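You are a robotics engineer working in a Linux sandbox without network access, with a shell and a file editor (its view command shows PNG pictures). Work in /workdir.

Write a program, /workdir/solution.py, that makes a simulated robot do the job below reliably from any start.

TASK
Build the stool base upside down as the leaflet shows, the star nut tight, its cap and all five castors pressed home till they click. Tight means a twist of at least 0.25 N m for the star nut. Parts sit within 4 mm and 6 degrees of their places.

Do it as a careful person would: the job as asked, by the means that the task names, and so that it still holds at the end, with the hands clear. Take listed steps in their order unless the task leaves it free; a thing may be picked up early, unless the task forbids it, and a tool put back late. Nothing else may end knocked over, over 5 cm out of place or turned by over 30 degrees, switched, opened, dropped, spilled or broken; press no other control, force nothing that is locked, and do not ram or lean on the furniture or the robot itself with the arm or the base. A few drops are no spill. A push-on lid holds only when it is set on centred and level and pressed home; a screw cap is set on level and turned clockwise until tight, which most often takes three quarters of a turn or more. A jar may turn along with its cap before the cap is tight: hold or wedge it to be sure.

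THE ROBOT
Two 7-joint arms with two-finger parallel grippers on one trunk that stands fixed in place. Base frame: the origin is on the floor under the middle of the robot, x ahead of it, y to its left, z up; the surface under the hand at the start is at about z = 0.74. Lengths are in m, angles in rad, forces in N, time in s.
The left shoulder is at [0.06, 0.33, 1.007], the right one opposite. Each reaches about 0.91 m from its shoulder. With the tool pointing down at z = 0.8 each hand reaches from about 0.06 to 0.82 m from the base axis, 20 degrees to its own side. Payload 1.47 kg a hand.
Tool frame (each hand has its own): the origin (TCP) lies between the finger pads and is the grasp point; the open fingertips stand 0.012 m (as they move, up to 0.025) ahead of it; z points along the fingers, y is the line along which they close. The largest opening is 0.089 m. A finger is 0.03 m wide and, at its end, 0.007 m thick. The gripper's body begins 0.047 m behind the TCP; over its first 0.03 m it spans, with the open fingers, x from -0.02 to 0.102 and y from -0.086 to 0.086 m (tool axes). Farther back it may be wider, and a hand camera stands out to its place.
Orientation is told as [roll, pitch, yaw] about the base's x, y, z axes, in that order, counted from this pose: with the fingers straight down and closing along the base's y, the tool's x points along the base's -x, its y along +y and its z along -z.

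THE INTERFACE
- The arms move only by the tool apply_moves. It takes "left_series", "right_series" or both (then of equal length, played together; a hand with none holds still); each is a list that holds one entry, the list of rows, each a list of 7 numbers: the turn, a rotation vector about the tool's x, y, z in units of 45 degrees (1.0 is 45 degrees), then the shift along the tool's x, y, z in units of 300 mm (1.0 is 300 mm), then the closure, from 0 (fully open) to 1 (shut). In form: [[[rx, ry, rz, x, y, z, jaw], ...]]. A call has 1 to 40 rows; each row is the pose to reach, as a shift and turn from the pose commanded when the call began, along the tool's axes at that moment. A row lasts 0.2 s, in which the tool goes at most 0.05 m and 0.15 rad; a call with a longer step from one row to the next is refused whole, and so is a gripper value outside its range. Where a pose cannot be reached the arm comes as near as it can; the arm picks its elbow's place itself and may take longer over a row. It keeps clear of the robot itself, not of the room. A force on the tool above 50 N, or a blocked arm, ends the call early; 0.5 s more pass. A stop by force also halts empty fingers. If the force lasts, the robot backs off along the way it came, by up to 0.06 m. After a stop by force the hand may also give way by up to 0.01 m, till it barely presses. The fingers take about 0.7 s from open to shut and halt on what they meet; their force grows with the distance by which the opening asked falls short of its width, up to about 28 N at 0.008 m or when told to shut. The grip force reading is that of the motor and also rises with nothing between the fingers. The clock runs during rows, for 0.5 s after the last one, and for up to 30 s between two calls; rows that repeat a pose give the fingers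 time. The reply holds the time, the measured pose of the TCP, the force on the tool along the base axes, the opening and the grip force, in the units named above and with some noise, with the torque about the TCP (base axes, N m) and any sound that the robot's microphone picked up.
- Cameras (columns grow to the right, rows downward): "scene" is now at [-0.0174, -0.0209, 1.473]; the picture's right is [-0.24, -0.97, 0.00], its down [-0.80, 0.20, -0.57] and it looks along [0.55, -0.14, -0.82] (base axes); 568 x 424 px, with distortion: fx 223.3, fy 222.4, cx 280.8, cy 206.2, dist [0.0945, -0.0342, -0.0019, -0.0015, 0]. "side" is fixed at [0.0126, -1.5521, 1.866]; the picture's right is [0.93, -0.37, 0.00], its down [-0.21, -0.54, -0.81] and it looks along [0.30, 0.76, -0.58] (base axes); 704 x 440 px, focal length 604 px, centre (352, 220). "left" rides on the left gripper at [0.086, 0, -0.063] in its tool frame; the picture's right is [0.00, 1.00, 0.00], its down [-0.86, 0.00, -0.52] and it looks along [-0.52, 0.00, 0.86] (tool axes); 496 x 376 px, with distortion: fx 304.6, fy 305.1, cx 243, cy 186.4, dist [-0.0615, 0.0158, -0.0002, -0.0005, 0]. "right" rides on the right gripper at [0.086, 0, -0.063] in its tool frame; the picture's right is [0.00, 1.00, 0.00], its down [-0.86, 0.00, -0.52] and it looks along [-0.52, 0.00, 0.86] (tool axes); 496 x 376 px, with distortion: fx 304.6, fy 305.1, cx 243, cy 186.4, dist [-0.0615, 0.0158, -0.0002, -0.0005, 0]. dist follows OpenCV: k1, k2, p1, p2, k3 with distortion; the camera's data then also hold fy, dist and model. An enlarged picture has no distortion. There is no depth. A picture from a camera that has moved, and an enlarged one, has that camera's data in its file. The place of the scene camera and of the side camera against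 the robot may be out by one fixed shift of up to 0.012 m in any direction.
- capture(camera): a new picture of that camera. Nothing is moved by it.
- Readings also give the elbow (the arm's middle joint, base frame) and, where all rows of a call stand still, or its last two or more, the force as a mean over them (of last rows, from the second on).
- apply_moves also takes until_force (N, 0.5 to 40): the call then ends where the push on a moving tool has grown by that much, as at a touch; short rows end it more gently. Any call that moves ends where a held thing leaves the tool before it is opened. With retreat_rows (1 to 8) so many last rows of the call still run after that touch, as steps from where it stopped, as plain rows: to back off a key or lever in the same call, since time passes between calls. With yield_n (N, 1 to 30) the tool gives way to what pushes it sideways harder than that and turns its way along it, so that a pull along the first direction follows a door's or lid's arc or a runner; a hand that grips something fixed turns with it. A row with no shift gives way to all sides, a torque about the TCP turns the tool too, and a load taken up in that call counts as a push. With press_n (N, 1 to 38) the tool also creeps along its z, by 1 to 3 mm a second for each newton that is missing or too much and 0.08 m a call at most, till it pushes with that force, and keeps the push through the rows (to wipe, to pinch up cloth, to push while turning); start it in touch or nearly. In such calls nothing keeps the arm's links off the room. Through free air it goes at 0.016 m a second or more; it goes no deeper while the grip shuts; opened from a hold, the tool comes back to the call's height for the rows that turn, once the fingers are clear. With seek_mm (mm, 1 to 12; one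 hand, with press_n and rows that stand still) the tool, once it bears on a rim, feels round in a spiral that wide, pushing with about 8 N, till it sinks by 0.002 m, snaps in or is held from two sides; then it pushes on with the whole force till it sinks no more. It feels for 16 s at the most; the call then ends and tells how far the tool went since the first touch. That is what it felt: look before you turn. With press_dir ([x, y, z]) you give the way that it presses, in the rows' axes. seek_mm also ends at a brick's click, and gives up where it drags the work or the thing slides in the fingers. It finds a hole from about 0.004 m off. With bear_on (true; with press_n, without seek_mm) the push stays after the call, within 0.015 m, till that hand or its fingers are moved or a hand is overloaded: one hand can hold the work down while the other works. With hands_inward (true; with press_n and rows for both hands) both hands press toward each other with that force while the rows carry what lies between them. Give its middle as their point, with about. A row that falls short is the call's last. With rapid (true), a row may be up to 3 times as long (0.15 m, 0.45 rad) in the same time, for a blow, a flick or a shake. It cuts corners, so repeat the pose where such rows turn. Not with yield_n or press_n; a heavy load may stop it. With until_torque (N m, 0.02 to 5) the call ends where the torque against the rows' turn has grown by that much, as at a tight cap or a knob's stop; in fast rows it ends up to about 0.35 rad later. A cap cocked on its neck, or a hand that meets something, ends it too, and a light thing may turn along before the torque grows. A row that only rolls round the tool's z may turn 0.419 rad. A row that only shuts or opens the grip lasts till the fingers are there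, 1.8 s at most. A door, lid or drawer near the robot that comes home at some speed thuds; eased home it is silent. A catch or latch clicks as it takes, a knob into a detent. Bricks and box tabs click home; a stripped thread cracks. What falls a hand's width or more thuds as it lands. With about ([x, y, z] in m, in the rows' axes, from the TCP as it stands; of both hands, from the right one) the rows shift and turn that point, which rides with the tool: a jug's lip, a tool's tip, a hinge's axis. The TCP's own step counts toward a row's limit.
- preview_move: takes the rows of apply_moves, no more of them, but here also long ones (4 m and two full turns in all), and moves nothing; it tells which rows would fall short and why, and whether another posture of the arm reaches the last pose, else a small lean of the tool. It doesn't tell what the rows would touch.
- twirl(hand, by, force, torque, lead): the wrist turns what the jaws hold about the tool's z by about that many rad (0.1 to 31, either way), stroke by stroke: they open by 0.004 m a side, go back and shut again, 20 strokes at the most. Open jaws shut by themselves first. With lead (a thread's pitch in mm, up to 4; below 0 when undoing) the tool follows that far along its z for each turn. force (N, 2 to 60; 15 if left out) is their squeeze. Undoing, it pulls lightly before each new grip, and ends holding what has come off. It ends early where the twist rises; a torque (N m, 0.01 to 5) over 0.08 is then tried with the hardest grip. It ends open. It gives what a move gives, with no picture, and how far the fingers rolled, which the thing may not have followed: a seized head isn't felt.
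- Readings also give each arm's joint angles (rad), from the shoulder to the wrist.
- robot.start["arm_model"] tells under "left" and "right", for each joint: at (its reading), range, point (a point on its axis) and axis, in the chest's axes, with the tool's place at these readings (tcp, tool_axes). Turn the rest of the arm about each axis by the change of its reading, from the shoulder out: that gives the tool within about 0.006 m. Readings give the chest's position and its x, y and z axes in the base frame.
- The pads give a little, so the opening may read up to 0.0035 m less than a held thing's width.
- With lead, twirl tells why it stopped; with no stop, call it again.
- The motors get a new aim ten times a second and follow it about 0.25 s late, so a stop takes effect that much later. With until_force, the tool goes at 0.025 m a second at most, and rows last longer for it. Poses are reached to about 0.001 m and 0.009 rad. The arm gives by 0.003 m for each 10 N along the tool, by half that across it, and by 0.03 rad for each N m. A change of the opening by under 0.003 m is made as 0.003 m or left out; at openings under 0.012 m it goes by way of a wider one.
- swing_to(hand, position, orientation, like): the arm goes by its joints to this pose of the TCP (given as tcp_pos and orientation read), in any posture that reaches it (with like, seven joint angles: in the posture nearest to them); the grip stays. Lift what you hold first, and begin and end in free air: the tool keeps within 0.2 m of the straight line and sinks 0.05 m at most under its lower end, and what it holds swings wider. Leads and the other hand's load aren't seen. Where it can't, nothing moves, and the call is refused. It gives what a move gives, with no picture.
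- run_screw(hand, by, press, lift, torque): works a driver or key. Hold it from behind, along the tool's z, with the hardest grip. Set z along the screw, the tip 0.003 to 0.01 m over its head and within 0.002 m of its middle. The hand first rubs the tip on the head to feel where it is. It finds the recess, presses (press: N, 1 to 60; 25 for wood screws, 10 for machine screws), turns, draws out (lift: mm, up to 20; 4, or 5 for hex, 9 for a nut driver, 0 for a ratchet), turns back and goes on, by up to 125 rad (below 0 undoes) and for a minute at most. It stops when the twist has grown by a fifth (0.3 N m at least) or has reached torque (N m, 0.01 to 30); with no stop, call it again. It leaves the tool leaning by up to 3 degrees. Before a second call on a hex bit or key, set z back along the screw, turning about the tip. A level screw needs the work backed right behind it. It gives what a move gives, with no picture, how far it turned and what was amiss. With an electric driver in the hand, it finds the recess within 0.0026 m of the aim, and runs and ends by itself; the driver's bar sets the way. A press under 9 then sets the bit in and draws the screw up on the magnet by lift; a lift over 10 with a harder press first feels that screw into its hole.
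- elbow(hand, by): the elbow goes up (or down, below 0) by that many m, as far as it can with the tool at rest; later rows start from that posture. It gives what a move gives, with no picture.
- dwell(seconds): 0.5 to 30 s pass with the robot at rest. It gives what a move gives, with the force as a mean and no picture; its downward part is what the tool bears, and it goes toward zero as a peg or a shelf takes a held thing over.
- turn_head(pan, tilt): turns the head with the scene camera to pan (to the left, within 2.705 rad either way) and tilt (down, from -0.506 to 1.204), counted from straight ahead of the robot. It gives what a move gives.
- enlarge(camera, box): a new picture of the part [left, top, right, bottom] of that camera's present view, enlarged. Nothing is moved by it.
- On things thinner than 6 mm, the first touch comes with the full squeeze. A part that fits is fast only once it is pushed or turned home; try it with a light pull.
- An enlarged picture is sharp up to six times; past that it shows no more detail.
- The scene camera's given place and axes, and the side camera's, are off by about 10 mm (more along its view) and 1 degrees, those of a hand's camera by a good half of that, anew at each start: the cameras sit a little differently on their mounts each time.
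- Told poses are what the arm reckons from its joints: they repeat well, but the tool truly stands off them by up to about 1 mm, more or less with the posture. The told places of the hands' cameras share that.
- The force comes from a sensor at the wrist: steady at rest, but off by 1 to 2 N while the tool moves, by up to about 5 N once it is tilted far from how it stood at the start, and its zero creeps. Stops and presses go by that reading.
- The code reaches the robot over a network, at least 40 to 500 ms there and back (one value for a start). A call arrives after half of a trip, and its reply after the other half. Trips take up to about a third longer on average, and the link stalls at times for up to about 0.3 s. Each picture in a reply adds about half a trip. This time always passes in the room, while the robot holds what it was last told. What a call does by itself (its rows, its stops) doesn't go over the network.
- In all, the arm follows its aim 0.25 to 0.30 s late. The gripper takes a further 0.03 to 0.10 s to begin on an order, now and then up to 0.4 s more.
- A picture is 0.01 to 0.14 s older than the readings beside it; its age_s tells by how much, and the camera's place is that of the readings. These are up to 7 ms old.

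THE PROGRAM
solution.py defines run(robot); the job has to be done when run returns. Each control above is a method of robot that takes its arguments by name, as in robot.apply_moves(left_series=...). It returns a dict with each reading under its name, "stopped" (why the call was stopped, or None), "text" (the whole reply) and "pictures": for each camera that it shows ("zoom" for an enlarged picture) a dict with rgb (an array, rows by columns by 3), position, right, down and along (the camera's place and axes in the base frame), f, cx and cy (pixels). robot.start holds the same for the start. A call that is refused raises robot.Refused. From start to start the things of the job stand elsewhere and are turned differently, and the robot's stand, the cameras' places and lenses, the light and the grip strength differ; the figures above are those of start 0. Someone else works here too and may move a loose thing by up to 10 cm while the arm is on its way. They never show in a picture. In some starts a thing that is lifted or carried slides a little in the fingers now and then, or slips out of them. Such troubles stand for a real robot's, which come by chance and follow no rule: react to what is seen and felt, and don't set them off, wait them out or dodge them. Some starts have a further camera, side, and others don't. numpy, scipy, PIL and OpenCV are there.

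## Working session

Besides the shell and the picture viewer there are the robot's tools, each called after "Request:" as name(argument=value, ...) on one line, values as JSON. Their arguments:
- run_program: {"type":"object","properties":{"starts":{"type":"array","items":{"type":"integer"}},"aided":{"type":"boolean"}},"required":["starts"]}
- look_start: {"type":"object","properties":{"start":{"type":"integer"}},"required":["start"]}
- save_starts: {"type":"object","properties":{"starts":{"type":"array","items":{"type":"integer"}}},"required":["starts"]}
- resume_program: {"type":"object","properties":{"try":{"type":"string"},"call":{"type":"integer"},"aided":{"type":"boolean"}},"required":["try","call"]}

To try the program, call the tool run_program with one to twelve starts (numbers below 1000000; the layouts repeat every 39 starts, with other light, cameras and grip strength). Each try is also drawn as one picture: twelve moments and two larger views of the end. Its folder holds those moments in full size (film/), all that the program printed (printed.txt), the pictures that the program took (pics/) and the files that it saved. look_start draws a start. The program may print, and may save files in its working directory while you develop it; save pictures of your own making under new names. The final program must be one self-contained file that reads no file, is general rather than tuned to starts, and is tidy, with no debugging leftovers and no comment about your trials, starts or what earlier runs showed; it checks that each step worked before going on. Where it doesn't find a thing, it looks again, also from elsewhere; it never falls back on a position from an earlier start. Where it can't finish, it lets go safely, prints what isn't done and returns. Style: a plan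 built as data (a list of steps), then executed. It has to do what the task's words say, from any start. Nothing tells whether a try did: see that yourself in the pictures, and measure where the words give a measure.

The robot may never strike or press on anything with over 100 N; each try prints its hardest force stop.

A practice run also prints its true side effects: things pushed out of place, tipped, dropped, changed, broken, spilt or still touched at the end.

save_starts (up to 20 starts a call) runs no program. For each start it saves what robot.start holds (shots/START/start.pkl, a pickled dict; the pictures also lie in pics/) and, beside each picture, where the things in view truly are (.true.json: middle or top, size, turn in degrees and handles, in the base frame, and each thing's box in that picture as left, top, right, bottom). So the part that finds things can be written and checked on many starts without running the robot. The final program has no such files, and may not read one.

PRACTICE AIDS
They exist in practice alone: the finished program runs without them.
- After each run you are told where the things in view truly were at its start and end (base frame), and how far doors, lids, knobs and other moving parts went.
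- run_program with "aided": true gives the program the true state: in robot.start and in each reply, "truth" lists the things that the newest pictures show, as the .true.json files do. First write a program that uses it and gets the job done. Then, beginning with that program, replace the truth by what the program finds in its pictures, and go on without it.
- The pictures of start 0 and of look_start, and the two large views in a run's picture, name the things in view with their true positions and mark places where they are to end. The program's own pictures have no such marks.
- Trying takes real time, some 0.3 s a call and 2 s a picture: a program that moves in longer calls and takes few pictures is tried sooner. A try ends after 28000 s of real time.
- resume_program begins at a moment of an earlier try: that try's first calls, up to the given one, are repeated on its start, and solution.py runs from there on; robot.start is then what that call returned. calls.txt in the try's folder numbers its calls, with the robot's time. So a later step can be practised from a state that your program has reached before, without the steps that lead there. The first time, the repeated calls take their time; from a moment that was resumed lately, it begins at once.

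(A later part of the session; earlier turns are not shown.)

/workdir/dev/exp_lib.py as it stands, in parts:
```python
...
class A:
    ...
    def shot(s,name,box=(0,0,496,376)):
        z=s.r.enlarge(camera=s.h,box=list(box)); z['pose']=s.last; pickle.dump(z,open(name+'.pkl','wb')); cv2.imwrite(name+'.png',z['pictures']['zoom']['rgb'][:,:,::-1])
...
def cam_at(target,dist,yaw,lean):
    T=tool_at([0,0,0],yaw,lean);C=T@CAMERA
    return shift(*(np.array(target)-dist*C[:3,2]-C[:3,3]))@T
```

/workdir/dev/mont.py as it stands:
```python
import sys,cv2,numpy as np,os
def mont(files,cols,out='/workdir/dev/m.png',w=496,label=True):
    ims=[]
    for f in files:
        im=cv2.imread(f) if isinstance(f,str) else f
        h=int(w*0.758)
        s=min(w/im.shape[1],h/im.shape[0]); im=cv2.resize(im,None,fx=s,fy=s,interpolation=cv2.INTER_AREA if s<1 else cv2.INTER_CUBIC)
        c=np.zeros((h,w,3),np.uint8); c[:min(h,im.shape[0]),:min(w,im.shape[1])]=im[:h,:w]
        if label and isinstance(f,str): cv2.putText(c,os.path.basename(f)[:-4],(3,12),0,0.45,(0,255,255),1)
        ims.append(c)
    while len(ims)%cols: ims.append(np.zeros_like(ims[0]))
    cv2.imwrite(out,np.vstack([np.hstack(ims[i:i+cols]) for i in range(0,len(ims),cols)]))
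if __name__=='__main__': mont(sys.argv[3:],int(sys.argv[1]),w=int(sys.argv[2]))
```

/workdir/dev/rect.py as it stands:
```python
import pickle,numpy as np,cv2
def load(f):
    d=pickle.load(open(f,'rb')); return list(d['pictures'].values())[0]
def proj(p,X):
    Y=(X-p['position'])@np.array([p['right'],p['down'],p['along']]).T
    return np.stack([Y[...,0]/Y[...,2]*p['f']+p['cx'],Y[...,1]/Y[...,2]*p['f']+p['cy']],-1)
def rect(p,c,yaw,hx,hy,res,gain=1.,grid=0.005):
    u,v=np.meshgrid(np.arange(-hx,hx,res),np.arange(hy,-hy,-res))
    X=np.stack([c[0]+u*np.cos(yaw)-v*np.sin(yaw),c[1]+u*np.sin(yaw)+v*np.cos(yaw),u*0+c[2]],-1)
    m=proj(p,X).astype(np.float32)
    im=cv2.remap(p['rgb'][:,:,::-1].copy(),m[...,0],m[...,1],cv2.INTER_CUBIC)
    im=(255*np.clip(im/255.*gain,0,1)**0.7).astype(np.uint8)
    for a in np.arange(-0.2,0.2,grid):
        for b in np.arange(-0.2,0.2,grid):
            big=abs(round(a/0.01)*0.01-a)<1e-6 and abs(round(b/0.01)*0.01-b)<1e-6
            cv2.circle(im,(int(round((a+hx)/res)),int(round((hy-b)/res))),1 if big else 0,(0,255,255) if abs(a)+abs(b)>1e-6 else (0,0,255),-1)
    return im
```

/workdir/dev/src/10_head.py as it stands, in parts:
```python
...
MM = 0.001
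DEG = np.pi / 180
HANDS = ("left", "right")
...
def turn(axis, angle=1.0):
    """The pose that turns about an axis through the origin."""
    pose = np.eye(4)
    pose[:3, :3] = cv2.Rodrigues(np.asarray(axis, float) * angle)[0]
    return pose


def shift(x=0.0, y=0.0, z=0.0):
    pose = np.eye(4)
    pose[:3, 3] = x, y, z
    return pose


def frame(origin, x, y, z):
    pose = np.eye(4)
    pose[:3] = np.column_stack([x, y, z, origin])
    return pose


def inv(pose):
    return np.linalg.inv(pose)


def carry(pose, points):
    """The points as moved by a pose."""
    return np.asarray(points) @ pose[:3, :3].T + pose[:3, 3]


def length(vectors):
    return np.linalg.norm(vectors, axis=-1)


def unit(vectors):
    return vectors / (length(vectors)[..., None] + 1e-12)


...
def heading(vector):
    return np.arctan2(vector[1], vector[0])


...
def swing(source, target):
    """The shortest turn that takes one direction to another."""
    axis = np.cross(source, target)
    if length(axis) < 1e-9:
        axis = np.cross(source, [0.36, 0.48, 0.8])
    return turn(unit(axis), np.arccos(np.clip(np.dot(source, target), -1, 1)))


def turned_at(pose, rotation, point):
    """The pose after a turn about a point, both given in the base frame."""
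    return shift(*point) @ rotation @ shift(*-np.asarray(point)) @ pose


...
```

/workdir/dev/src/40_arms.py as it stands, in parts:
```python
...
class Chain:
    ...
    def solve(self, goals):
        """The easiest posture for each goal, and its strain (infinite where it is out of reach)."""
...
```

View /workdir/dev/m.png

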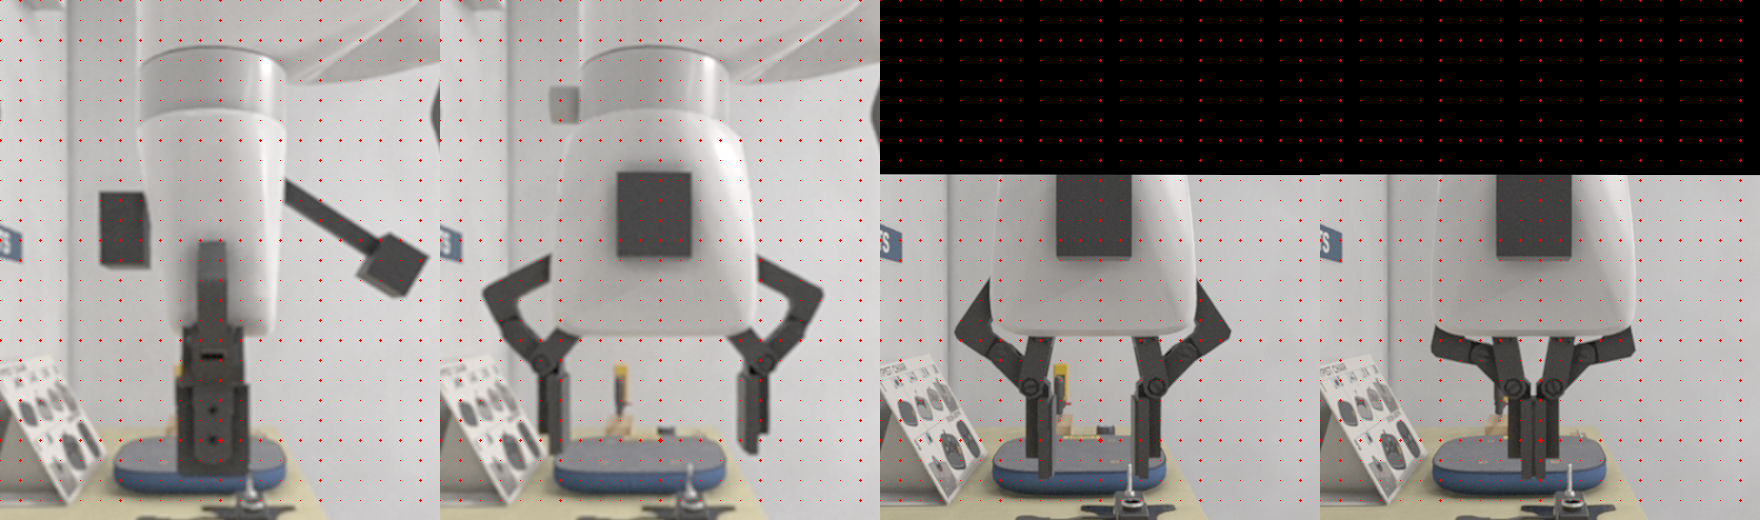

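```bash
cd /workdir/dev
cat > exp2.py <<'E'
def run(robot):
    L,R=A(robot,'left'),A(robot,'right')
    R.swing(cam_at([0.42,-0.48,0.74],0.42,0,31*DEG))
    for a,ys,g in((L,(0.12,0.40),1),(R,(-0.48,-0.18),-1)):
        for i,(x,y) in enumerate([(0.42,ys[0]),(0.70,ys[0]),(0.70,ys[1]),(0.42,ys[1])]):
            a.swing(cam_at([x,y,0.74],0.42,0,31*DEG)); a.shot(f's_{a.h}{i}')
E
sed -i "s/^        print('swing',.*$/        return True/" exp_lib.py
cat src/10_head.py src/40_arms.py exp_lib.py exp2.py > ../solution.py
```

```text
(no output)
```

Request:
run_program(starts=[0,2,6,10,14,16], aided=true)

```text
start 0: the program ran to its end; ended at 25 s after 17 calls; force stops 0; side effects: none; picture: runs/007_start0/film.png
truly, at the start (base frame, m): base hub middle [0.399, -0.028, 0.778], turned -22.0 degrees; base leg middle [0.343, 0.181, 0.759], turned 93.0 degrees; base leg middle [0.452, 0.177, 0.759], turned 111.0 degrees; base leg middle [0.566, -0.012, 0.759], turned 66.0 degrees; base leg middle [0.552, 0.197, 0.759], turned 87.0 degrees; base leg middle [0.624, 0.193, 0.759], turned 90.0 degrees; clamp plate middle [0.633, -0.46, 0.747], turned 10.0 degrees; hub washer middle [0.684, 0.14, 0.759], turned -90.0 degrees; star nut middle [0.785, 0.083, 0.747], turned 131.0 degrees; thread cap middle [0.739, 0.307, 0.746], turned -112.0 degrees; grey castor middle [0.525, -0.205, 0.764], turned -169.0 degrees; grey castor middle [0.38, -0.341, 0.764], turned -140.0 degrees; grey castor middle [0.6, -0.332, 0.764], turned 116.0 degrees; grey castor middle [0.37, -0.639, 0.764], turned 86.0 degrees; grey castor middle [0.603, -0.619, 0.764], turned -107.0 degrees; peg board middle [0.684, 0.205, 0.752], turned -90.0 degrees
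truly, at the end (base frame, m): base hub middle [0.399, -0.028, 0.778], turned -22.0 degrees; base leg middle [0.343, 0.181, 0.759], turned 93.0 degrees; base leg middle [0.452, 0.177, 0.759], turned 111.0 degrees; base leg middle [0.566, -0.012, 0.759], turned 66.0 degrees; base leg middle [0.552, 0.197, 0.759], turned 87.0 degrees; base leg middle [0.624, 0.193, 0.759], turned 90.0 degrees; clamp plate middle [0.633, -0.46, 0.747], turned 10.0 degrees; hub washer middle [0.684, 0.14, 0.759], turned -90.0 degrees; star nut middle [0.785, 0.083, 0.747], turned 131.0 degrees; thread cap middle [0.739, 0.307, 0.746], turned -112.0 degrees; grey castor middle [0.525, -0.205, 0.764], turned -169.0 degrees; grey castor middle [0.38, -0.341, 0.764], turned -140.0 degrees; grey castor middle [0.6, -0.332, 0.764], turned 116.0 degrees; grey castor middle [0.37, -0.639, 0.764], turned 86.0 degrees; grey castor middle [0.603, -0.619, 0.764], turned -107.0 degrees; castor block middle [0.446, -0.475, 0.754], turned -90.0 degrees

start 2: the program ran to its end; ended at 25 s after 17 calls; force stops 0; side effects: none; picture: runs/007_start2/film.png
truly, at the start (base frame, m): base hub middle [0.6, 0.016, 0.778], turned 113.0 degrees; base leg middle [0.335, 0.31, 0.759], turned 89.0 degrees; base leg middle [0.416, 0.451, 0.759], turned 107.0 degrees; base leg middle [0.461, 0.307, 0.759], turned 5.0 degrees; base leg middle [0.476, 0.21, 0.759], turned -158.0 degrees; base leg middle [0.782, 0.482, 0.759], turned 178.0 degrees; clamp plate middle [0.693, -0.369, 0.747], turned -43.0 degrees; hub washer middle [0.667, 0.254, 0.759], turned -78.0 degrees; star nut middle [0.674, 0.406, 0.752], turned 55.0 degrees; thread cap middle [0.799, 0.326, 0.746], turned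 -86.0 degrees; grey castor middle [0.371, -0.03, 0.764], turned -49.0 degrees; grey castor middle [0.478, -0.537, 0.764], turned -48.0 degrees; grey castor middle [0.385, -0.218, 0.764], turned 45.0 degrees; grey castor middle [0.653, -0.196, 0.764], turned -67.0 degrees; grey castor middle [0.498, -0.15, 0.764], turned 14.0 degrees; peg board middle [0.654, 0.318, 0.752], turned -78.0 degrees
truly, at the end (base frame, m): base hub middle [0.6, 0.016, 0.778], turned 113.0 degrees; base leg middle [0.335, 0.31, 0.759], turned 89.0 degrees; base leg middle [0.416, 0.451, 0.759], turned 107.0 degrees; base leg middle [0.461, 0.307, 0.759], turned 5.0 degrees; base leg middle [0.476, 0.21, 0.759], turned -158.0 degrees; base leg middle [0.782, 0.482, 0.759], turned 178.0 degrees; clamp plate middle [0.693, -0.369, 0.747], turned -43.0 degrees; hub washer middle [0.667, 0.254, 0.759], turned -78.0 degrees; star nut middle [0.674, 0.406, 0.752], turned 55.0 degrees; thread cap middle [0.799, 0.326, 0.746], turned -86.0 degrees; grey castor middle [0.371, -0.03, 0.764], turned -49.0 degrees; grey castor middle [0.478, -0.537, 0.764], turned -48.0 degrees; grey castor middle [0.385, -0.218, 0.764], turned 45.0 degrees; grey castor middle [0.653, -0.196, 0.764], turned -67.0 degrees; grey castor middle [0.498, -0.15, 0.764], turned 14.0 degrees; castor block middle [0.446, -0.375, 0.754], turned -90.0 degrees

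start 6: the program ran to its end; ended at 29 s after 17 calls; force stops 0; side effects: none; picture: runs/007_start6/film.png
truly, at the start (base frame, m): base hub middle [0.484, 0.031, 0.778], turned -90.0 degrees; base leg middle [0.71, 0.176, 0.759], turned 4.0 degrees; base leg middle [0.391, 0.275, 0.759], turned 83.0 degrees; base leg middle [0.54, 0.203, 0.759], turned 59.0 degrees; base leg middle [0.876, 0.291, 0.759], turned 97.0 degrees; base leg middle [0.569, 0.394, 0.759], turned 103.0 degrees; clamp plate middle [0.647, -0.059, 0.747], turned -52.0 degrees; hub washer middle [0.759, 0.322, 0.759], turned -89.0 degrees; star nut middle [0.443, 0.421, 0.747], turned -82.0 degrees; thread cap middle [0.651, 0.368, 0.746], turned -93.0 degrees; grey castor middle [0.425, -0.467, 0.764], turned -78.0 degrees; grey castor middle [0.501, -0.475, 0.764], turned 123.0 degrees; grey castor middle [0.646, -0.283, 0.764], turned 179.0 degrees; grey castor middle [0.708, -0.447, 0.764], turned 179.0 degrees; grey castor middle [0.551, -0.248, 0.779], turned -91.0 degrees; castor block middle [0.496, -0.325, 0.754], turned -90.0 degrees
truly, at the end (base frame, m): base hub middle [0.484, 0.031, 0.778], turned -90.0 degrees; base leg middle [0.71, 0.176, 0.759], turned 4.0 degrees; base leg middle [0.391, 0.275, 0.759], turned 83.0 degrees; base leg middle [0.54, 0.203, 0.759], turned 59.0 degrees; base leg middle [0.876, 0.291, 0.759], turned 97.0 degrees; base leg middle [0.569, 0.394, 0.759], turned 103.0 degrees; clamp plate middle [0.647, -0.059, 0.747], turned -52.0 degrees; hub washer middle [0.759, 0.322, 0.759], turned -89.0 degrees; star nut middle [0.443, 0.421, 0.747], turned -82.0 degrees; thread cap middle [0.651, 0.368, 0.746], turned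 -93.0 degrees; grey castor middle [0.425, -0.467, 0.764], turned -78.0 degrees; grey castor middle [0.501, -0.475, 0.764], turned 123.0 degrees; grey castor middle [0.646, -0.283, 0.764], turned 179.0 degrees; grey castor middle [0.708, -0.447, 0.764], turned 179.0 degrees; grey castor middle [0.551, -0.248, 0.779], turned -91.0 degrees; castor block middle [0.496, -0.325, 0.754], turned -90.0 degrees

start 10: the program ran to its end; ended at 24 s after 17 calls; force stops 0; side effects: none; picture: runs/007_start10/film.png
truly, at the start (base frame, m): base hub middle [0.603, -0.058, 0.778], turned 65.0 degrees; base leg middle [0.366, 0.338, 0.759], turned 122.0 degrees; base leg middle [0.419, 0.151, 0.759], turned 165.0 degrees; base leg middle [0.386, -0.029, 0.759], turned 4.0 degrees; base leg middle [0.48, 0.321, 0.759], turned 87.0 degrees; base leg middle [0.547, 0.231, 0.759], turned 86.0 degrees; clamp plate middle [0.703, -0.35, 0.747], turned 116.0 degrees; hub washer middle [0.643, 0.277, 0.759], turned -107.0 degrees; star nut middle [0.56, 0.077, 0.747], turned -64.0 degrees; thread cap middle [0.64, 0.39, 0.75], turned -31.0 degrees; grey castor middle [0.599, -0.196, 0.764], turned 94.0 degrees; grey castor middle [0.564, -0.415, 0.764], turned 27.0 degrees; grey castor middle [0.492, -0.202, 0.764], turned 68.0 degrees; grey castor middle [0.281, -0.525, 0.764], turned 60.0 degrees; grey castor middle [0.321, -0.174, 0.764], turned -133.0 degrees; castor block middle [0.396, -0.375, 0.754], turned -90.0 degrees
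truly, at the end (base frame, m): base hub middle [0.603, -0.058, 0.778], turned 65.0 degrees; base leg middle [0.366, 0.338, 0.759], turned 122.0 degrees; base leg middle [0.419, 0.151, 0.759], turned 165.0 degrees; base leg middle [0.386, -0.029, 0.759], turned 4.0 degrees; base leg middle [0.48, 0.321, 0.759], turned 87.0 degrees; base leg middle [0.547, 0.231, 0.759], turned 86.0 degrees; clamp plate middle [0.703, -0.35, 0.747], turned 116.0 degrees; hub washer middle [0.643, 0.277, 0.759], turned -107.0 degrees; star nut middle [0.56, 0.077, 0.747], turned -64.0 degrees; thread cap middle [0.64, 0.39, 0.75], turned -31.0 degrees; grey castor middle [0.599, -0.196, 0.764], turned 94.0 degrees; grey castor middle [0.564, -0.415, 0.764], turned 27.0 degrees; grey castor middle [0.492, -0.202, 0.764], turned 68.0 degrees; grey castor middle [0.281, -0.525, 0.764], turned 60.0 degrees; grey castor middle [0.321, -0.174, 0.764], turned -133.0 degrees; castor block middle [0.396, -0.375, 0.754], turned -90.0 degrees

start 14: the program ran to its end; ended at 31 s after 17 calls; force stops 0; side effects: none; picture: runs/007_start14/film.png
truly, at the start (base frame, m): base hub middle [0.518, -0.244, 0.778], turned 0.0 degrees; base leg middle [0.466, 0.324, 0.759], turned 87.0 degrees; base leg middle [0.548, 0.145, 0.759], turned 95.0 degrees; base leg middle [0.665, -0.136, 0.759], turned -174.0 degrees; base leg middle [0.646, 0.225, 0.759], turned 63.0 degrees; base leg middle [0.713, 0.015, 0.759], turned 148.0 degrees; clamp plate middle [0.767, -0.275, 0.747], turned -85.0 degrees; hub washer middle [0.777, 0.13, 0.759], turned -83.0 degrees; star nut middle [0.752, 0.407, 0.747], turned 70.0 degrees; thread cap middle [0.756, 0.341, 0.746], turned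 165.0 degrees; grey castor middle [0.646, -0.261, 0.764], turned 145.0 degrees; grey castor middle [0.635, -0.373, 0.764], turned -137.0 degrees; grey castor middle [0.746, -0.431, 0.764], turned -110.0 degrees; grey castor middle [0.756, -0.533, 0.764], turned -88.0 degrees; grey castor middle [0.738, -0.631, 0.764], turned 64.0 degrees; castor block middle [0.546, -0.475, 0.754], turned -90.0 degrees
truly, at the end (base frame, m): base hub middle [0.518, -0.244, 0.778], turned 0.0 degrees; base leg middle [0.466, 0.324, 0.759], turned 87.0 degrees; base leg middle [0.548, 0.145, 0.759], turned 95.0 degrees; base leg middle [0.665, -0.136, 0.759], turned -174.0 degrees; base leg middle [0.646, 0.225, 0.759], turned 63.0 degrees; base leg middle [0.713, 0.015, 0.759], turned 148.0 degrees; clamp plate middle [0.767, -0.275, 0.747], turned -85.0 degrees; hub washer middle [0.777, 0.13, 0.759], turned -83.0 degrees; star nut middle [0.752, 0.407, 0.747], turned 70.0 degrees; thread cap middle [0.756, 0.341, 0.746], turned 165.0 degrees; grey castor middle [0.646, -0.261, 0.764], turned 145.0 degrees; grey castor middle [0.635, -0.373, 0.764], turned -137.0 degrees; grey castor middle [0.746, -0.431, 0.764], turned -110.0 degrees; grey castor middle [0.756, -0.533, 0.764], turned -88.0 degrees; grey castor middle [0.738, -0.631, 0.764], turned 64.0 degrees

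start 16: the program ran to its end; ended at 25 s after 17 calls; force stops 0; side effects: none; picture: runs/007_start16/film.png
truly, at the start (base frame, m): base hub middle [0.558, -0.065, 0.778], turned -135.0 degrees; base leg middle [0.521, 0.09, 0.759], turned 9.0 degrees; base leg middle [0.477, 0.225, 0.759], turned -122.0 degrees; base leg middle [0.585, 0.255, 0.759], turned 95.0 degrees; base leg middle [0.694, 0.225, 0.759], turned -69.0 degrees; base leg middle [0.811, 0.384, 0.759], turned -1.0 degrees; clamp plate middle [0.683, -0.236, 0.747], turned -159.0 degrees; hub washer middle [0.829, 0.172, 0.759], turned -83.0 degrees; star nut middle [0.696, -0.043, 0.747], turned 112.0 degrees; thread cap middle [0.738, 0.037, 0.746], turned 19.0 degrees; grey castor middle [0.711, -0.41, 0.764], turned 117.0 degrees; grey castor middle [0.72, -0.549, 0.764], turned 6.0 degrees; grey castor middle [0.523, -0.227, 0.764], turned 107.0 degrees; grey castor middle [0.451, -0.561, 0.764], turned -24.0 degrees; grey castor middle [0.589, -0.59, 0.764], turned -113.0 degrees; castor block middle [0.546, -0.425, 0.754], turned -90.0 degrees
truly, at the end (base frame, m): base hub middle [0.558, -0.065, 0.778], turned -135.0 degrees; base leg middle [0.521, 0.09, 0.759], turned 9.0 degrees; base leg middle [0.477, 0.225, 0.759], turned -122.0 degrees; base leg middle [0.585, 0.255, 0.759], turned 95.0 degrees; base leg middle [0.694, 0.225, 0.759], turned -69.0 degrees; base leg middle [0.811, 0.384, 0.759], turned -1.0 degrees; clamp plate middle [0.683, -0.236, 0.747], turned -159.0 degrees; hub washer middle [0.829, 0.172, 0.759], turned -83.0 degrees; star nut middle [0.696, -0.043, 0.747], turned 112.0 degrees; thread cap middle [0.738, 0.037,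 0.746], turned 19.0 degrees; grey castor middle [0.711, -0.41, 0.764], turned 117.0 degrees; grey castor middle [0.72, -0.549, 0.764], turned 6.0 degrees; grey castor middle [0.523, -0.227, 0.764], turned 107.0 degrees; grey castor middle [0.451, -0.561, 0.764], turned -24.0 degrees; grey castor middle [0.589, -0.59, 0.764], turned -113.0 degrees; castor block middle [0.546, -0.425, 0.754], turned -90.0 degrees
```

```bash
ls /workdir/runs
```

```text
002_start1
004_start2
005_start2
006_start5
007_start0
007_start10
007_start14
007_start16
007_start2
007_start6
```

```bash
cd /workdir/dev; cat > t.py <<'E'
exec(open('src/10_head.py').read())
import glob,pickle
from rect import proj
rows=[]
for D in sorted(glob.glob('../runs/007*'))+['../runs/006_start5']:
    seen={}
    xs,ys=np.meshgrid(np.arange(1.1,0.15,-0.002),np.arange(0.7,-0.85,-0.002),indexing='ij');P=np.stack([xs,ys,xs*0+0.74],-1)
    best=np.full(xs.shape,9.);out=np.zeros(xs.shape+(3,),np.uint8)
    for f in sorted(glob.glob(D+'/s_*.pkl')):
        z=pickle.load(open(f,'rb'));p=z['pictures']['zoom']
        for t in z.get('truth',[]):
            if t['name'] in('leaflet','peg board','castor block') or t['name'] not in('base hub','base leg','clamp plate','hub washer','star nut','thread cap','grey castor'): seen[t['name']]=(t['centre'],t['size'],t['yaw'],t['tilt'],t['foot_top_z'])
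        m=proj(p,P).astype(np.float32);im=cv2.remap(p['rgb'][:,:,::-1].copy(),m[...,0],m[...,1],cv2.INTER_LINEAR)
        d=np.hypot(xs-p['position'][0],ys-p['position'][1]);ok=(m[...,0]>0)&(m[...,0]<495)&(m[...,1]>0)&((m[...,1]<250)|((m[...,1]<374)&(abs(m[...,0]-243)<90)))&(d<best)
        out[ok]=im[ok];best[ok]=d[ok]
    print(D[-10:],{k:v for k,v in seen.items() if 'block' not in k and 'peg' not in k}); rows.append(cv2.resize(out,None,fx=0.68,fy=0.68,interpolation=cv2.INTER_AREA))
cv2.imwrite('m.png',np.vstack([np.hstack(rows[:3]),np.hstack(rows[3:6])]))
E
python3 t.py
```

```text
007_start0 {'leaflet': ([0.848, -0.257, 0.873], [0.42, 0.193, 0.265], -86.0, 0, [0.74, 1.005])}
07_start10 {'leaflet': ([0.824, -0.027, 0.873], [0.42, 0.193, 0.265], -89.0, 0, [0.74, 1.005])}
07_start14 {'leaflet': ([0.942, -0.146, 0.873], [0.42, 0.193, 0.265], -89.0, 0, [0.74, 1.005])}
07_start16 {'leaflet': ([0.945, -0.09, 0.873], [0.42, 0.193, 0.265], -92.0, 0, [0.74, 1.005])}
007_start2 {'leaflet': ([0.845, -0.037, 0.873], [0.42, 0.193, 0.265], -89.0, 0, [0.74, 1.005])}
007_start6 {'leaflet': ([0.912, -0.082, 0.873], [0.42, 0.193, 0.265], -96.0, 0, [0.74, 1.005])}
006_start5 {}
```

View /workdir/dev/m.png

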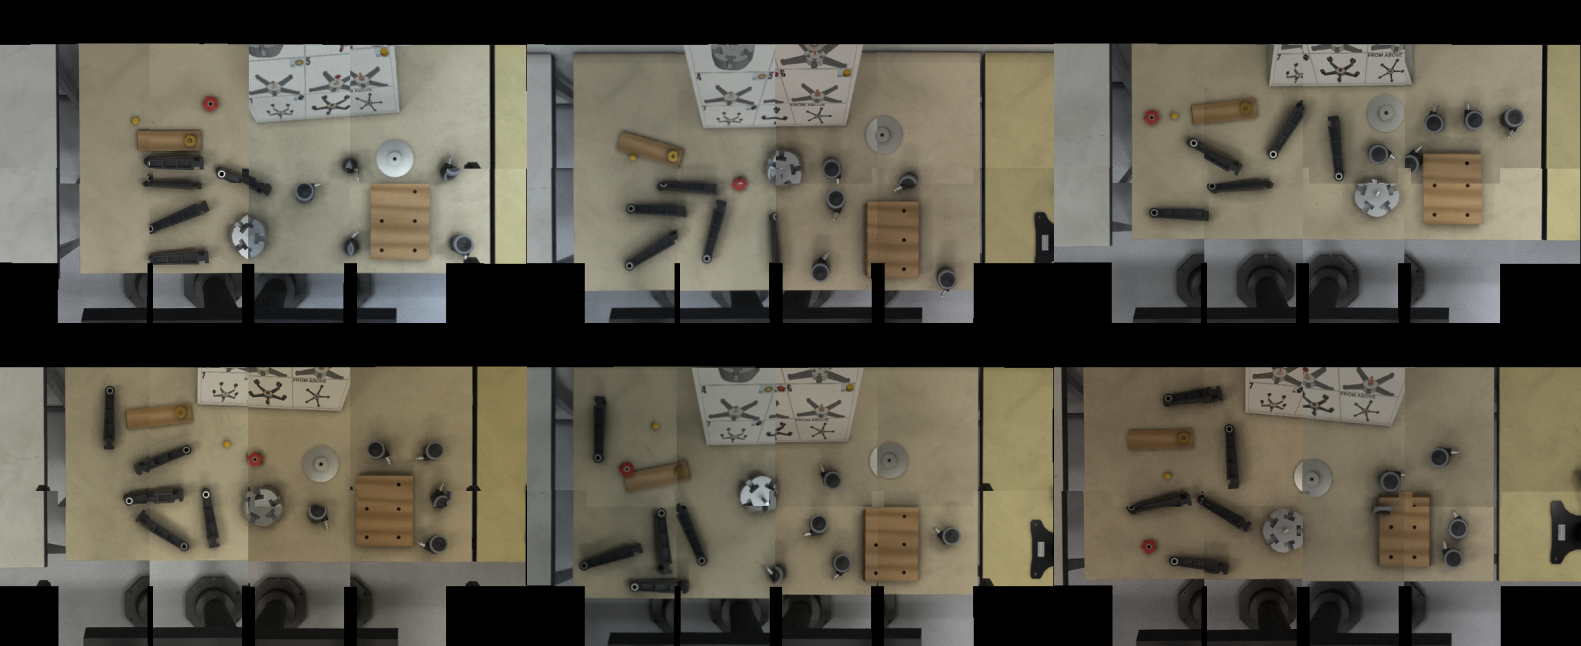

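```bash
cd /workdir/dev
cat > src/20_shapes.py <<'E'
# --------------------------------------------------------------------------------------------- shapes

class Shape:
    """A body given in mm: convex solids, sharp edges (polylines) and round barrels (start, end, radius)."""

    def __init__(self, solids, lines=(), barrels=(), spacing=2.0):
        self.solids = [np.asarray(solid, float) * MM for solid in solids]
        planes = [np.unique(ConvexHull(solid).equations.round(6), axis=0) for solid in self.solids]
        self.planes = np.vstack(planes)
        self.first_plane = np.cumsum([0] + [len(p) for p in planes[:-1]])
        self.corners = np.vstack(self.solids)
        self.middle = (self.corners.min(0) + self.corners.max(0)) / 2
        self.radius = length(self.corners - self.middle).max()
        edges = [self.sample(line, spacing) for line in lines] + [np.zeros((0, 6))]
        rounds = [np.insert(self.sample([a, b], spacing), 6, r * MM, 1) for a, b, r in barrels]
        self.edges, self.barrels = np.vstack(edges), np.vstack(rounds + [np.zeros((0, 7))])

    @staticmethod
    def sample(line, spacing):
        """Points along a polyline, each with the line's direction."""
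        line = np.asarray(line, float)
        rows = []
        for a, b in zip(line[:-1], line[1:]):
            count = max(1, int(length(b - a) / spacing - 0.5))
            rows += [np.concatenate([(a + (b - a) * k / (count + 1)) * MM, unit(b - a)]) for k in range(1, count + 1)]
        return np.array(rows)

    def outline(self, eye):
        """Edge points and directions, with the sides of the barrels as they are seen from the eye."""
        centres, axes, radii = self.barrels[:, :3], self.barrels[:, 3:6], self.barrels[:, 6:]
        toward = np.cross(axes, np.cross(eye - centres, axes))
        lean = np.minimum(radii / (length(toward)[:, None] + 1e-9), 1)
        near = centres + radii * lean * unit(toward)
        side = radii * np.sqrt(1 - lean ** 2) * unit(np.cross(axes, toward))
        return np.vstack([self.edges[:, :3], near + side, near - side]), np.vstack([self.edges[:, 3:], axes, axes])

    def entry(self, origins, directions, shrink=0.0):
        """How far each ray goes before it enters the body (infinite where it misses)."""
        depth = origins @ self.planes[:, :3].T + self.planes[:, 3] + shrink
        rate = directions @ self.planes[:, :3].T + 1e-9
        meet = -depth / rate
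        enter = np.maximum.reduceat(np.where(rate < 0, meet, -np.inf), self.first_plane, 1)
        leave = np.minimum.reduceat(np.where(rate > 0, meet, np.inf), self.first_plane, 1)
        return np.where((enter < leave) & (leave > 0), enter, np.inf).min(1)

    def skin(self, spacing):
        """Points spread over the surface."""
        points = []
        for solid in self.solids:
            for a, b, c in solid[ConvexHull(solid).simplices]:
                n = int(max(length(b - a), length(c - a), length(c - b)) / spacing) + 1
                points += [a + (b - a) * i / n + (c - a) * j / n for i in range(n + 1) for j in range(n + 1 - i)]
        points = np.array(points)
        points = points[np.argsort(-length(points - self.middle))]
        return points[np.unique(np.round(points / spacing), axis=0, return_index=True)[1]]


def box(xs, ys, zs):
    return list(itertools.product(xs, ys, zs))


def at_height(points, z):
    return [(x, y, z) for x, y in points]


def prism(points, low, high):
    return at_height(points, low) + at_height(points, high)


def circle(radius, z, x=0.0, start=0, stop=360):
    angles = np.linspace(start, stop, max(5, int(radius ** 0.6 * (stop - start) / 60))) * DEG
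    radius /= np.cos((angles[1] - angles[0]) / 2)
    return [(x + radius * np.cos(a), radius * np.sin(a), z) for a in angles]


def drum(radius, low, high, x=0.0):
    angles = np.arange(0, 360, 18) * DEG
    return prism([(x + radius * np.cos(a), radius * np.sin(a)) for a in angles], low, high)


def mirrored(points):
    """Half an outline (y > 0), continued by its mirror image."""
    return list(points) + [(p[0], -p[1], *p[2:]) for p in points[::-1]]


def both_sides(lines):
    return list(lines) + [np.multiply(line, [1, -1, 1]) for line in lines]


def fivefold(lines):
    return [carry(turn(Z, 72 * DEG * k), line) for k in range(5) for line in lines]


def hub_shape():
    """Stands on its origin; a slot opens along x."""
    tip = (61 * np.cos(36 * DEG), 61 * np.sin(36 * DEG))
    root = (30.6, 30.6 * np.tan(36 * DEG))
    slot = [(56, 7.5), (41.5, 7.5), (41.5, 14.45), (30.6, 14.45)]
    rim = [(56, 7.5), (56, 20), tip]
    solids = fivefold(both_sides([prism([(30.6, 14.45), (56, 14.45), (56, 20), tip, root], 0, 38),
                                  box((41.5, 56), (7.5, 14.45), (0, 38))]) + [box((30, 56), (-15, 15), (0, 6))])
    solids += [np.vstack(fivefold([prism([root], 0, 38)])), drum(4.8, 38, 76)]
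    lines = fivefold([at_height(mirrored(slot), 38)] + both_sides([at_height(rim, 38), prism(rim[:1], 6, 38)]))
    return Shape(solids, lines, spacing=2.5)


def leg_shape():
    """Lies on its origin, the tenon toward -x and the socket toward +x."""
    tenon = [(-63.4, 7.05), (-79, 7.05), (-79, 14), (-89, 14)]
    flank = [(-63.4, 16, 37), (64, 12, 24.7)]
    belly = [(-63.4, 16, 4), (-63.4, 13, 0), (64, 12, 4), (64, 9, 0)]
    solids = [box((-89, -79), (-14, 14), (7, 38)), box((-79, -63), (-7, 7), (7, 38)),
              mirrored(flank + belly), drum(13.9, 0, 30, 75)]
    lines = [at_height(mirrored(tenon), 38), at_height(mirrored(tenon), 7.4), circle(9, 30, 75), circle(6.35, 30, 75),
             circle(13.9, 30, 75, -125, 125)]
    lines += both_sides([[(-63.4, 7, 37)] + flank, prism(tenon[2:3], 7.4, 38), prism(tenon[3:], 7.4, 38),
                         [flank[0], belly[0], belly[2]]])
    return Shape(solids, lines, [((75, 0, 6), (75, 0, 30), 13.9)], spacing=2.5)


def plate_shape():
    lines = [circle(54, 2.8), circle(19.8, 12.8), circle(5.5, 12.8), circle(19.8, 3)]
    return Shape([drum(54, 0, 3), drum(20, 3, 13)], lines, [((0, 0, 3), (0, 0, 13), 19.9)])


def washer_shape():
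    return Shape([drum(15, 0, 2)], [circle(15, 1.8), circle(15, 0.2), circle(5.55, 2), circle(5.55, 0)])


def nut_shape():
    """Stands on its collar; a lobe points along x."""
    lobes = fivefold([circle(7.5, 13.6, 14, -75, 75), circle(7.5, 4.4, 14, -75, 75)])
    lines = lobes + [circle(7.3, 14), circle(4.6, 14), circle(12, 0.2), circle(4.6, 0)]
    barrels = [(*ends, 7.5) for ends in fivefold([prism([(14, 0)], 4, 14)])]
    return Shape(fivefold([drum(7.5, 4, 14, 14)]) + [drum(16, 4, 14), drum(12, 0, 4)], lines, barrels)


def cap_shape():
    """Stands on its open end."""
    lines = [circle(8.6, 11.5), circle(9, 0.1), circle(5, 0)]
    return Shape([drum(9, 0, 10) + drum(8, 11, 12)], lines, [((0, 0, 0), (0, 0, 11), 9)], spacing=1.5)


def castor_shape():
    """The origin is the middle of the wheels, which turn about y; the stem points down."""
    def on_axle(points):
        return carry(turn(X, 90 * DEG), points)

    solids = [on_axle(drum(25, -20, 20) + drum(20, -23.6, 23.6)), drum(9.3, -30, -5, 17), drum(5, -53, -30, 17)]
    lines = both_sides([on_axle(circle(19.6, 23.5)), on_axle(circle(24.8, 21.3, 0, 30, 215)),
                        on_axle(circle(24.6, 10, 0, 30, 215))])
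    lines += [circle(8, -31, 17), circle(3.4, -53, 17)]
    barrels = [((17, 0, -32), (17, 0, -51), 5), ((17, 0, -20), (17, 0, -30), 9.4)]
    barrels += [(*ends, 25) for ends in both_sides([[(0, 10, 0), (0, 21, 0)]])]
    return Shape(solids, lines, barrels)


def finger_reach(gap):
    """How far the fingertips stand ahead of the grasp point at an opening."""
    return np.sqrt(0.055 ** 2 - (gap / 2 - 0.009) ** 2) - 0.030


def finger_solids(gap):
    """The two fingers in the tool's frame, in mm."""
    y, z = gap / 2 / MM, finger_reach(gap) / MM
    return both_sides([box((-15, 15), (y, y + 6.5), (z - 41, z)), box((-9, 9), (y + 6, y + 14), (z - 41, z - 7)),
                       box((-14, 14), (y, y + 15), (z - 53, z - 39)) + box((-14, 14), (14, y + 33), (z - 70, z - 64))
                       + box((-8, 8), (14, y + 42), (z - 85, z - 72))])


HAND_SOLIDS = [box((-25, 25), (-49, 49), (-47,)) + box((-38, 38), (-48, 48), (-190,)),
               box((-53, -25), (-18, 18), (-122, -78)), box((72, 106), (-14, 14), (-99, -62)),
               box((75,), (-6, 6), (-95, -82)) + box((35,), (-6, 6), (-125, -110))]
HUB, LEG, PLATE, WASHER = hub_shape(), leg_shape(), plate_shape(), washer_shape()
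NUT, CAP, CASTOR = nut_shape(), cap_shape(), castor_shape()
BLOCK = Shape([box((-105, 105), (-80, 80), (0, 28))])
PEG_BOARD = Shape([box((-95, 95), (-28, 28), (0, 8))])
LEAFLET = Shape([box((-5, 193), (-210, 210), (0,)) + box((160, 193), (-210, 210), (268,))])


E
cat > src/30_vision.py <<'E'
# --------------------------------------------------------------------------------------------- vision

CAMERA_MOUNT = frame([0.086, 0, -0.063], Y, [-0.8557, 0, -0.5175], [-0.5175, 0, 0.8557])
RESTING = np.array([30 * MM, 30 * MM, 0.1 * MM, 0.05 * DEG, 0.05 * DEG, 20 * DEG])
LOOSE = np.array([30 * MM, 30 * MM, 10 * MM, 20 * DEG, 20 * DEG, 20 * DEG])


@dataclass
class Lens:
    """What is learnt about one camera: the error of its mount and the hue in which it shows the bench."""
    error: np.ndarray = field(default_factory=lambda: np.eye(4))
    bench_hue: np.ndarray = None


class View:
    """One undistorted picture of a hand's camera."""

    def __init__(self, picture, lens, gap):
        self.rgb, self.lens = picture["rgb"], lens
        self.focal, self.centre = picture["f"], np.array([picture["cx"], picture["cy"]])
        self.size = np.array(self.rgb.shape[1::-1])
        self.told = frame(picture["position"], picture["right"], picture["down"], picture["along"])
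        self.told[:3, :3] = Rotation.from_matrix(self.told[:3, :3]).as_matrix()
        self.tool = self.told @ inv(CAMERA_MOUNT)
        self.fingers = (Shape(finger_solids(gap)), self.tool)
        self.slopes = self.gradients(0.9)

    @property
    def pose(self):
        return self.told @ self.lens.error

    def gradients(self, blur):
        smooth = cv2.GaussianBlur(self.rgb.astype(np.float32), (0, 0), blur)
        return [cv2.Sobel(smooth, -1, dx, 1 - dx, scale=1 / 8) for dx in (1, 0)]

    def project(self, points):
        local = carry(inv(self.pose), points)
        return self.centre + self.focal * local[..., :2] / np.maximum(local[..., 2:], 1e-3)

    def shows(self, pixels, border=0):
        return ((pixels >= border) & (pixels <= self.size - 1 - border)).all(-1)

    def on_plane(self, pixels, height):
        """Where the rays through pixels meet a level plane."""
        rays = np.insert((pixels - self.centre) / self.focal, 2, 1, -1) @ self.pose[:3, :3].T
        return self.pose[:3, 3] + rays * (height - self.pose[2, 3]) / np.minimum(rays[..., 2:], -1e-3)

    def pixel_size(self, point):
        return length(point - self.pose[:3, 3]) / self.focal

    def covered(self, bodies, grow=0):
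        """The pixels that these bodies cover."""
        mask = np.zeros(self.rgb.shape[:2], np.uint8)
        for shape, pose in bodies:
            for solid in shape.solids:
                if (carry(inv(self.pose) @ pose, solid)[:, 2] > 0).any():
                    pixels = np.clip(self.project(carry(pose, solid)), -20000, 20000)
                    cv2.fillConvexPoly(mask, cv2.convexHull(pixels.round().astype(np.int32)), 1)
        return grown(mask, grow) > 0

    def hue(self):
        """Red and blue against green, as logarithms, and the brightness."""
        smooth = cv2.GaussianBlur(self.rgb.astype(np.float32), (0, 0), 1.1) + 4
        return np.log(smooth[..., ::2] / smooth[..., 1:2]), smooth.mean(2)

    def colours(self):
        """Masks of what the pixels look like, judged against the bench top."""
        hue, light = self.hue()
        red, blue = (hue - self.lens.bench_hue).transpose(2, 0, 1)
        like_bench = (np.abs(red) < 0.07) & (np.abs(blue + 0.02) < 0.095)
        light = light / np.percentile(light[like_bench] if like_bench.mean() > 0.02 else light, 65)
        dark = (light < 0.38) | ((light < 0.6) & (blue > 0.09))
        dark &= (red < 0.3) & (blue > -0.4)
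        return {"bench": like_bench & ~dark, "dark": dark, "grey": (blue > 0.075) & (red < 0.1) | dark,
                "red": (red > 0.5) & (blue > -0.25), "yellow": (blue < -0.55) & (red < 0.4),
                "wood": (red > 0.1) & (red < 0.45) & (blue < -0.05) & (blue > -0.55) & ~dark}


def grown(image, cells):
    disc = cv2.getStructuringElement(cv2.MORPH_ELLIPSE, (2 * int(cells) + 1,) * 2)
    return cv2.dilate(image, disc)


def sampled(image, pixels):
    """An image at an array of pixel positions (rows by columns by 2)."""
    return cv2.remap(image, pixels.astype(np.float32), None, cv2.INTER_LINEAR)


def visible_edges(view, bodies, others=()):
    """The edge points of the bodies that the view shows: base-frame points, pixels and normals in the picture."""
    eye = view.pose[:3, 3]
    parts = [(pose, *shape.outline(carry(inv(pose), eye))) for shape, pose in bodies]
    points = np.vstack([carry(pose, p) for pose, p, _ in parts])
    directions = np.vstack([d @ pose[:3, :3].T for pose, _, d in parts])
    pixels = view.project(points)
    along = view.project(points + 1e-4 * directions) - pixels
    keep = view.shows(pixels, 3) & (length(along) > 0.25e-4 / view.pixel_size(points))
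    blockers = [(body, 0.45 * MM) for body in bodies] + [(body, -1 * MM) for body in [view.fingers, *others]]
    for (shape, pose), shrink in blockers:
        rays = unit(eye - points)
        near = keep & (length(np.cross(carry(pose, shape.middle) - points, rays)) < shape.radius + 2 * MM)
        keep[near] = np.isinf(shape.entry(carry(inv(pose), points[near]), rays[near] @ pose[:3, :3], shrink))
    return points[keep], pixels[keep], unit(along[keep])[:, ::-1] * [1, -1]


def nearest_edges(view, pixels, normals, reach):
    """For each pixel, the offset along its normal to the likeliest edge in the picture, and that edge's weight."""
    steps = np.arange(-np.ceil(reach) - 1, np.ceil(reach) + 2)
    tangents = normals[:, ::-1] * [1, -1]
    line = pixels[:, None] + normals[:, None] * steps[:, None]
    gx, gy = (sum(sampled(g, line + k * tangents[:, None]) for k in (-2, 0, 2)) / 3 for g in view.slopes)
    across, along = (length(gx * v[:, :1, None] + gy * v[:, 1:, None]) for v in (normals, tangents))
    before, middle, after = across[:, :-2], across[:, 1:-1], across[:, 2:]
    clean = np.maximum(middle - 1.5 * along[:, 1:-1] - 0.4, 0)
    weight = clean / (clean + 2) * ((middle >= before) & (middle > after))
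    best = np.arange(len(pixels)), (weight * np.exp(-0.5 * (steps[1:-1] / reach) ** 2)).argmax(1)
    fraction = 0.5 * (before - after)[best] / np.minimum((before - 2 * middle + after)[best], -1e-6)
    return steps[1:-1][best[1]] + np.clip(fraction, -0.5, 0.5), weight[best]


def fit(members, pose, views, freedom, others=(), reaches=(4, 3, 2, 1.5, 1, 0.7), axes=np.eye(3)):
    """Moves a pose till the edges of its members (shape, place in that pose) lie on those of the pictures.

    freedom tells how far the pose may be off, as shifts and turns along the given axes; reaches, in mm, tell
    how far edges are sought in each round.  Returns the pose and the share of the edges that then agree.
    """
    moved, agreement = np.zeros(6), 0.0
    for reach in reaches:
        slopes, misses, weights, scales, agree = [], [], [], [], []
        for view in views:
            points, pixels, normals = visible_edges(view, [(s, pose @ place) for s, place in members], others)
            if len(points) < 8:
                continue
            size = view.pixel_size(pose[:3, 3])
            offsets, strength = nearest_edges(view, pixels, normals, max(1.5, reach * MM / size))
            local = carry(inv(view.pose), points)
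            slope = np.column_stack([normals, -(normals * local[:, :2]).sum(1) / local[:, 2]])
            slope = slope * size * view.focal / local[:, 2:] @ view.pose[:3, :3].T
            slopes.append(np.hstack([slope @ axes, np.cross(points - pose[:3, 3], slope) @ axes]))
            misses.append(offsets * size)
            noise = 0.15 * MM + 0.4 * size
            weights.append(strength * min(1, 60 / len(points)) / noise ** 2)
            scales.append(np.full(len(points), max(0.3 * reach * MM, 0.5 * size)))
            agree.append(np.sqrt(strength) * np.exp(-0.5 * (offsets * size / (1.4 * noise)) ** 2))
        if not slopes:
            return pose, 0.0
        slopes, misses, weights, scales = (np.concatenate(a) for a in (slopes, misses, weights, scales))
        step = np.zeros(6)
        for widen in (4, 2, 1, 1, 1):
            trust = weights / (1 + ((misses - slopes @ step) / (widen * scales)) ** 2)
            step = np.linalg.solve(slopes.T * trust @ slopes + np.diag(freedom ** -2.0),
                                   slopes.T @ (trust * misses) - moved / freedom ** 2)
        moved += step
        pose = shift(*axes @ step[:3]) @ turned_at(pose, turn(axes @ step[3:]), pose[:3, 3])
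        agreement = np.concatenate(agree).mean()
    return pose, agreement


def alone(shape):
    return [(shape, np.eye(4))]


def slide(members, guesses, view, radius, others=(), keep=4):
    """Slides each guessed pose about in a level plane, up to a radius; returns those that suit the picture best."""
    middle = np.mean([guess[:3, 3] for guess in guesses], 0)
    zoom = min(1.0, view.pixel_size(middle) / (0.9 * MM))
    gx, gy = (cv2.resize(g, None, fx=zoom, fy=zoom) / zoom ** 0.5 for g in view.gradients(0.8 / zoom))
    span = int(radius * zoom / view.pixel_size(middle)) + 1
    maps = []
    for angle in np.arange(12) * 15 * DEG:
        across, along = (length(gx * np.cos(a) + gy * np.sin(a)) for a in (angle, angle + np.pi / 2))
        clean = np.maximum(across - 1.5 * along - 0.5, 0).astype(np.float32)
        maps.append(np.pad(cv2.GaussianBlur(clean / (clean + 4), (0, 0), 0.7), span + 1))
    windows = np.lib.stride_tricks.sliding_window_view(np.array(maps), (2 * span + 1,) * 2, (1, 2))
    found = []
    for guess in guesses:
        _, pixels, normals = visible_edges(view, [(shape, guess @ place) for shape, place in members], others)
        if len(pixels) < 8:
            continue
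        every = slice(None, None, len(pixels) // 150 + 1)
        columns, rows = ((pixels[every] + 0.5) * zoom + 0.5).round().astype(int).T
        bins = np.round(heading(normals[every].T) / (15 * DEG)).astype(int) % 12
        scores = windows[bins, rows, columns].mean(0)
        offset = (np.array(np.unravel_index(scores.argmax(), scores.shape))[::-1] - span) / zoom
        centre = carry(guess, members[0][0].middle)
        found.append((scores.max(), shift(*view.on_plane(view.project(centre) + offset, centre[2]) - centre) @ guess))
    return [pose for _, pose in sorted(found, key=lambda item: -item[0])[:keep]]


def locate(members, guesses, views, radius, freedom, others=(), keep=4):
    """The best fit, and its agreement, from guesses that are slid about in the first view."""
    fits = [fit(members, pose, views, freedom, others) for pose in slide(members, guesses, views[0], radius, others, keep)]
    return max(fits, key=lambda item: item[1], default=(guesses[0], 0.0))


E
cat > dv.py <<'E'
import glob,pickle,time,os
for _f in sorted(glob.glob('/workdir/dev/src/*.py')): exec(compile(open(_f).read(),_f,'exec'))
from mont import mont
def pk(f,lens,gap=0.0889):
    z=pickle.load(open(f,'rb'));v=View(z['pictures']['zoom'],lens,gap);v.truth=z.get('truth',[]);return v
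def overlay(v,bodies,others=(),s=1,gamma=0.7,crop=None):
    im=(255*(v.rgb[:,:,::-1]/255)**gamma).astype(np.uint8).copy()
    if s!=1: im=cv2.resize(im,None,fx=s,fy=s,interpolation=cv2.INTER_CUBIC)
    px=np.zeros((0,2))
    if bodies:
        _,px,_=visible_edges(v,bodies,others)
        for p in px: cv2.circle(im,tuple((((p+.5)*s-.5)*16).astype(int)),8,(0,255,0),-1,cv2.LINE_AA,4)
    if crop and len(px):
        c=(px.min(0)+px.max(0))/2*s;r=max((px.max(0)-px.min(0))*[1,1.32])*s*crop/2
        im=cv2.getRectSubPix(im,(int(2*r),int(2*r/1.32)),tuple(map(float,c)))
    return im
E
cat > t.py <<'E'
from dv import *
out=[]
PAL={'bench':(120,200,120),'grey':(200,200,200),'dark':(0,0,0),'red':(0,0,255),'yellow':(0,255,255),'wood':(30,90,160)}
for D in sorted(glob.glob('../runs/007*')):
    for h in HANDS:
        lens=Lens();V=[pk(f,lens) for f in sorted(glob.glob(D+f'/s_{h}*.pkl'))]
        H=[]
        for v in V:
            px=np.stack(np.meshgrid(np.arange(0,496,4),np.arange(0,250,4)),-1);P=v.on_plane(px,0.74)
            m=(abs(P[...,0]-0.56)<0.18)&(abs(P[...,1]+0.08)<0.45);H.append(v.hue()[0][px[...,1],px[...,0]][m])
        H=np.vstack(H);c=np.median(H,0)
        for r in(0.1,0.06,0.04,0.04): c=H[length(H-c)<r].mean(0)
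        lens.bench_hue=c;print(D[-7:],h,c.round(2),H[length(H-c)<0.08].std(0).round(3),(length(H-c)<0.08).mean().round(2))
        v=V[2] if h=='left' else V[3];C=v.colours();im=np.full(v.rgb.shape,(255,0,255),np.uint8)
        for k in PAL: im[C[k]]=PAL[k]
        im[v.covered([v.fingers],6)]//=2;im[v.covered([v.fingers],6)]+=np.array([100,0,0],np.uint8)
        out.append(im)
mont(out,4,w=400)
E
python3 t.py
```

```text
_start0 left [ 0.05 -0.16] [0.007 0.014] 0.76
_start0 right [ 0.01 -0.12] [0.008 0.013] 0.73
start10 left [ 0.03 -0.14] [0.009 0.015] 0.76
start10 right [ 0.08 -0.17] [0.008 0.013] 0.75
start14 left [ 0.05 -0.18] [0.007 0.014] 0.82
start14 right [ 0.05 -0.17] [0.008 0.014] 0.65
start16 left [ 0.07 -0.22] [0.008 0.014] 0.78
start16 right [ 0.11 -0.27] [0.009 0.013] 0.64
_start2 left [ 0.03 -0.17] [0.008 0.013] 0.8
_start2 right [ 0.08 -0.21] [0.008 0.012] 0.74
_start6 left [ 0.12 -0.22] [0.01  0.014] 0.83
_start6 right [ 0.08 -0.19] [0.008 0.013] 0.69
```

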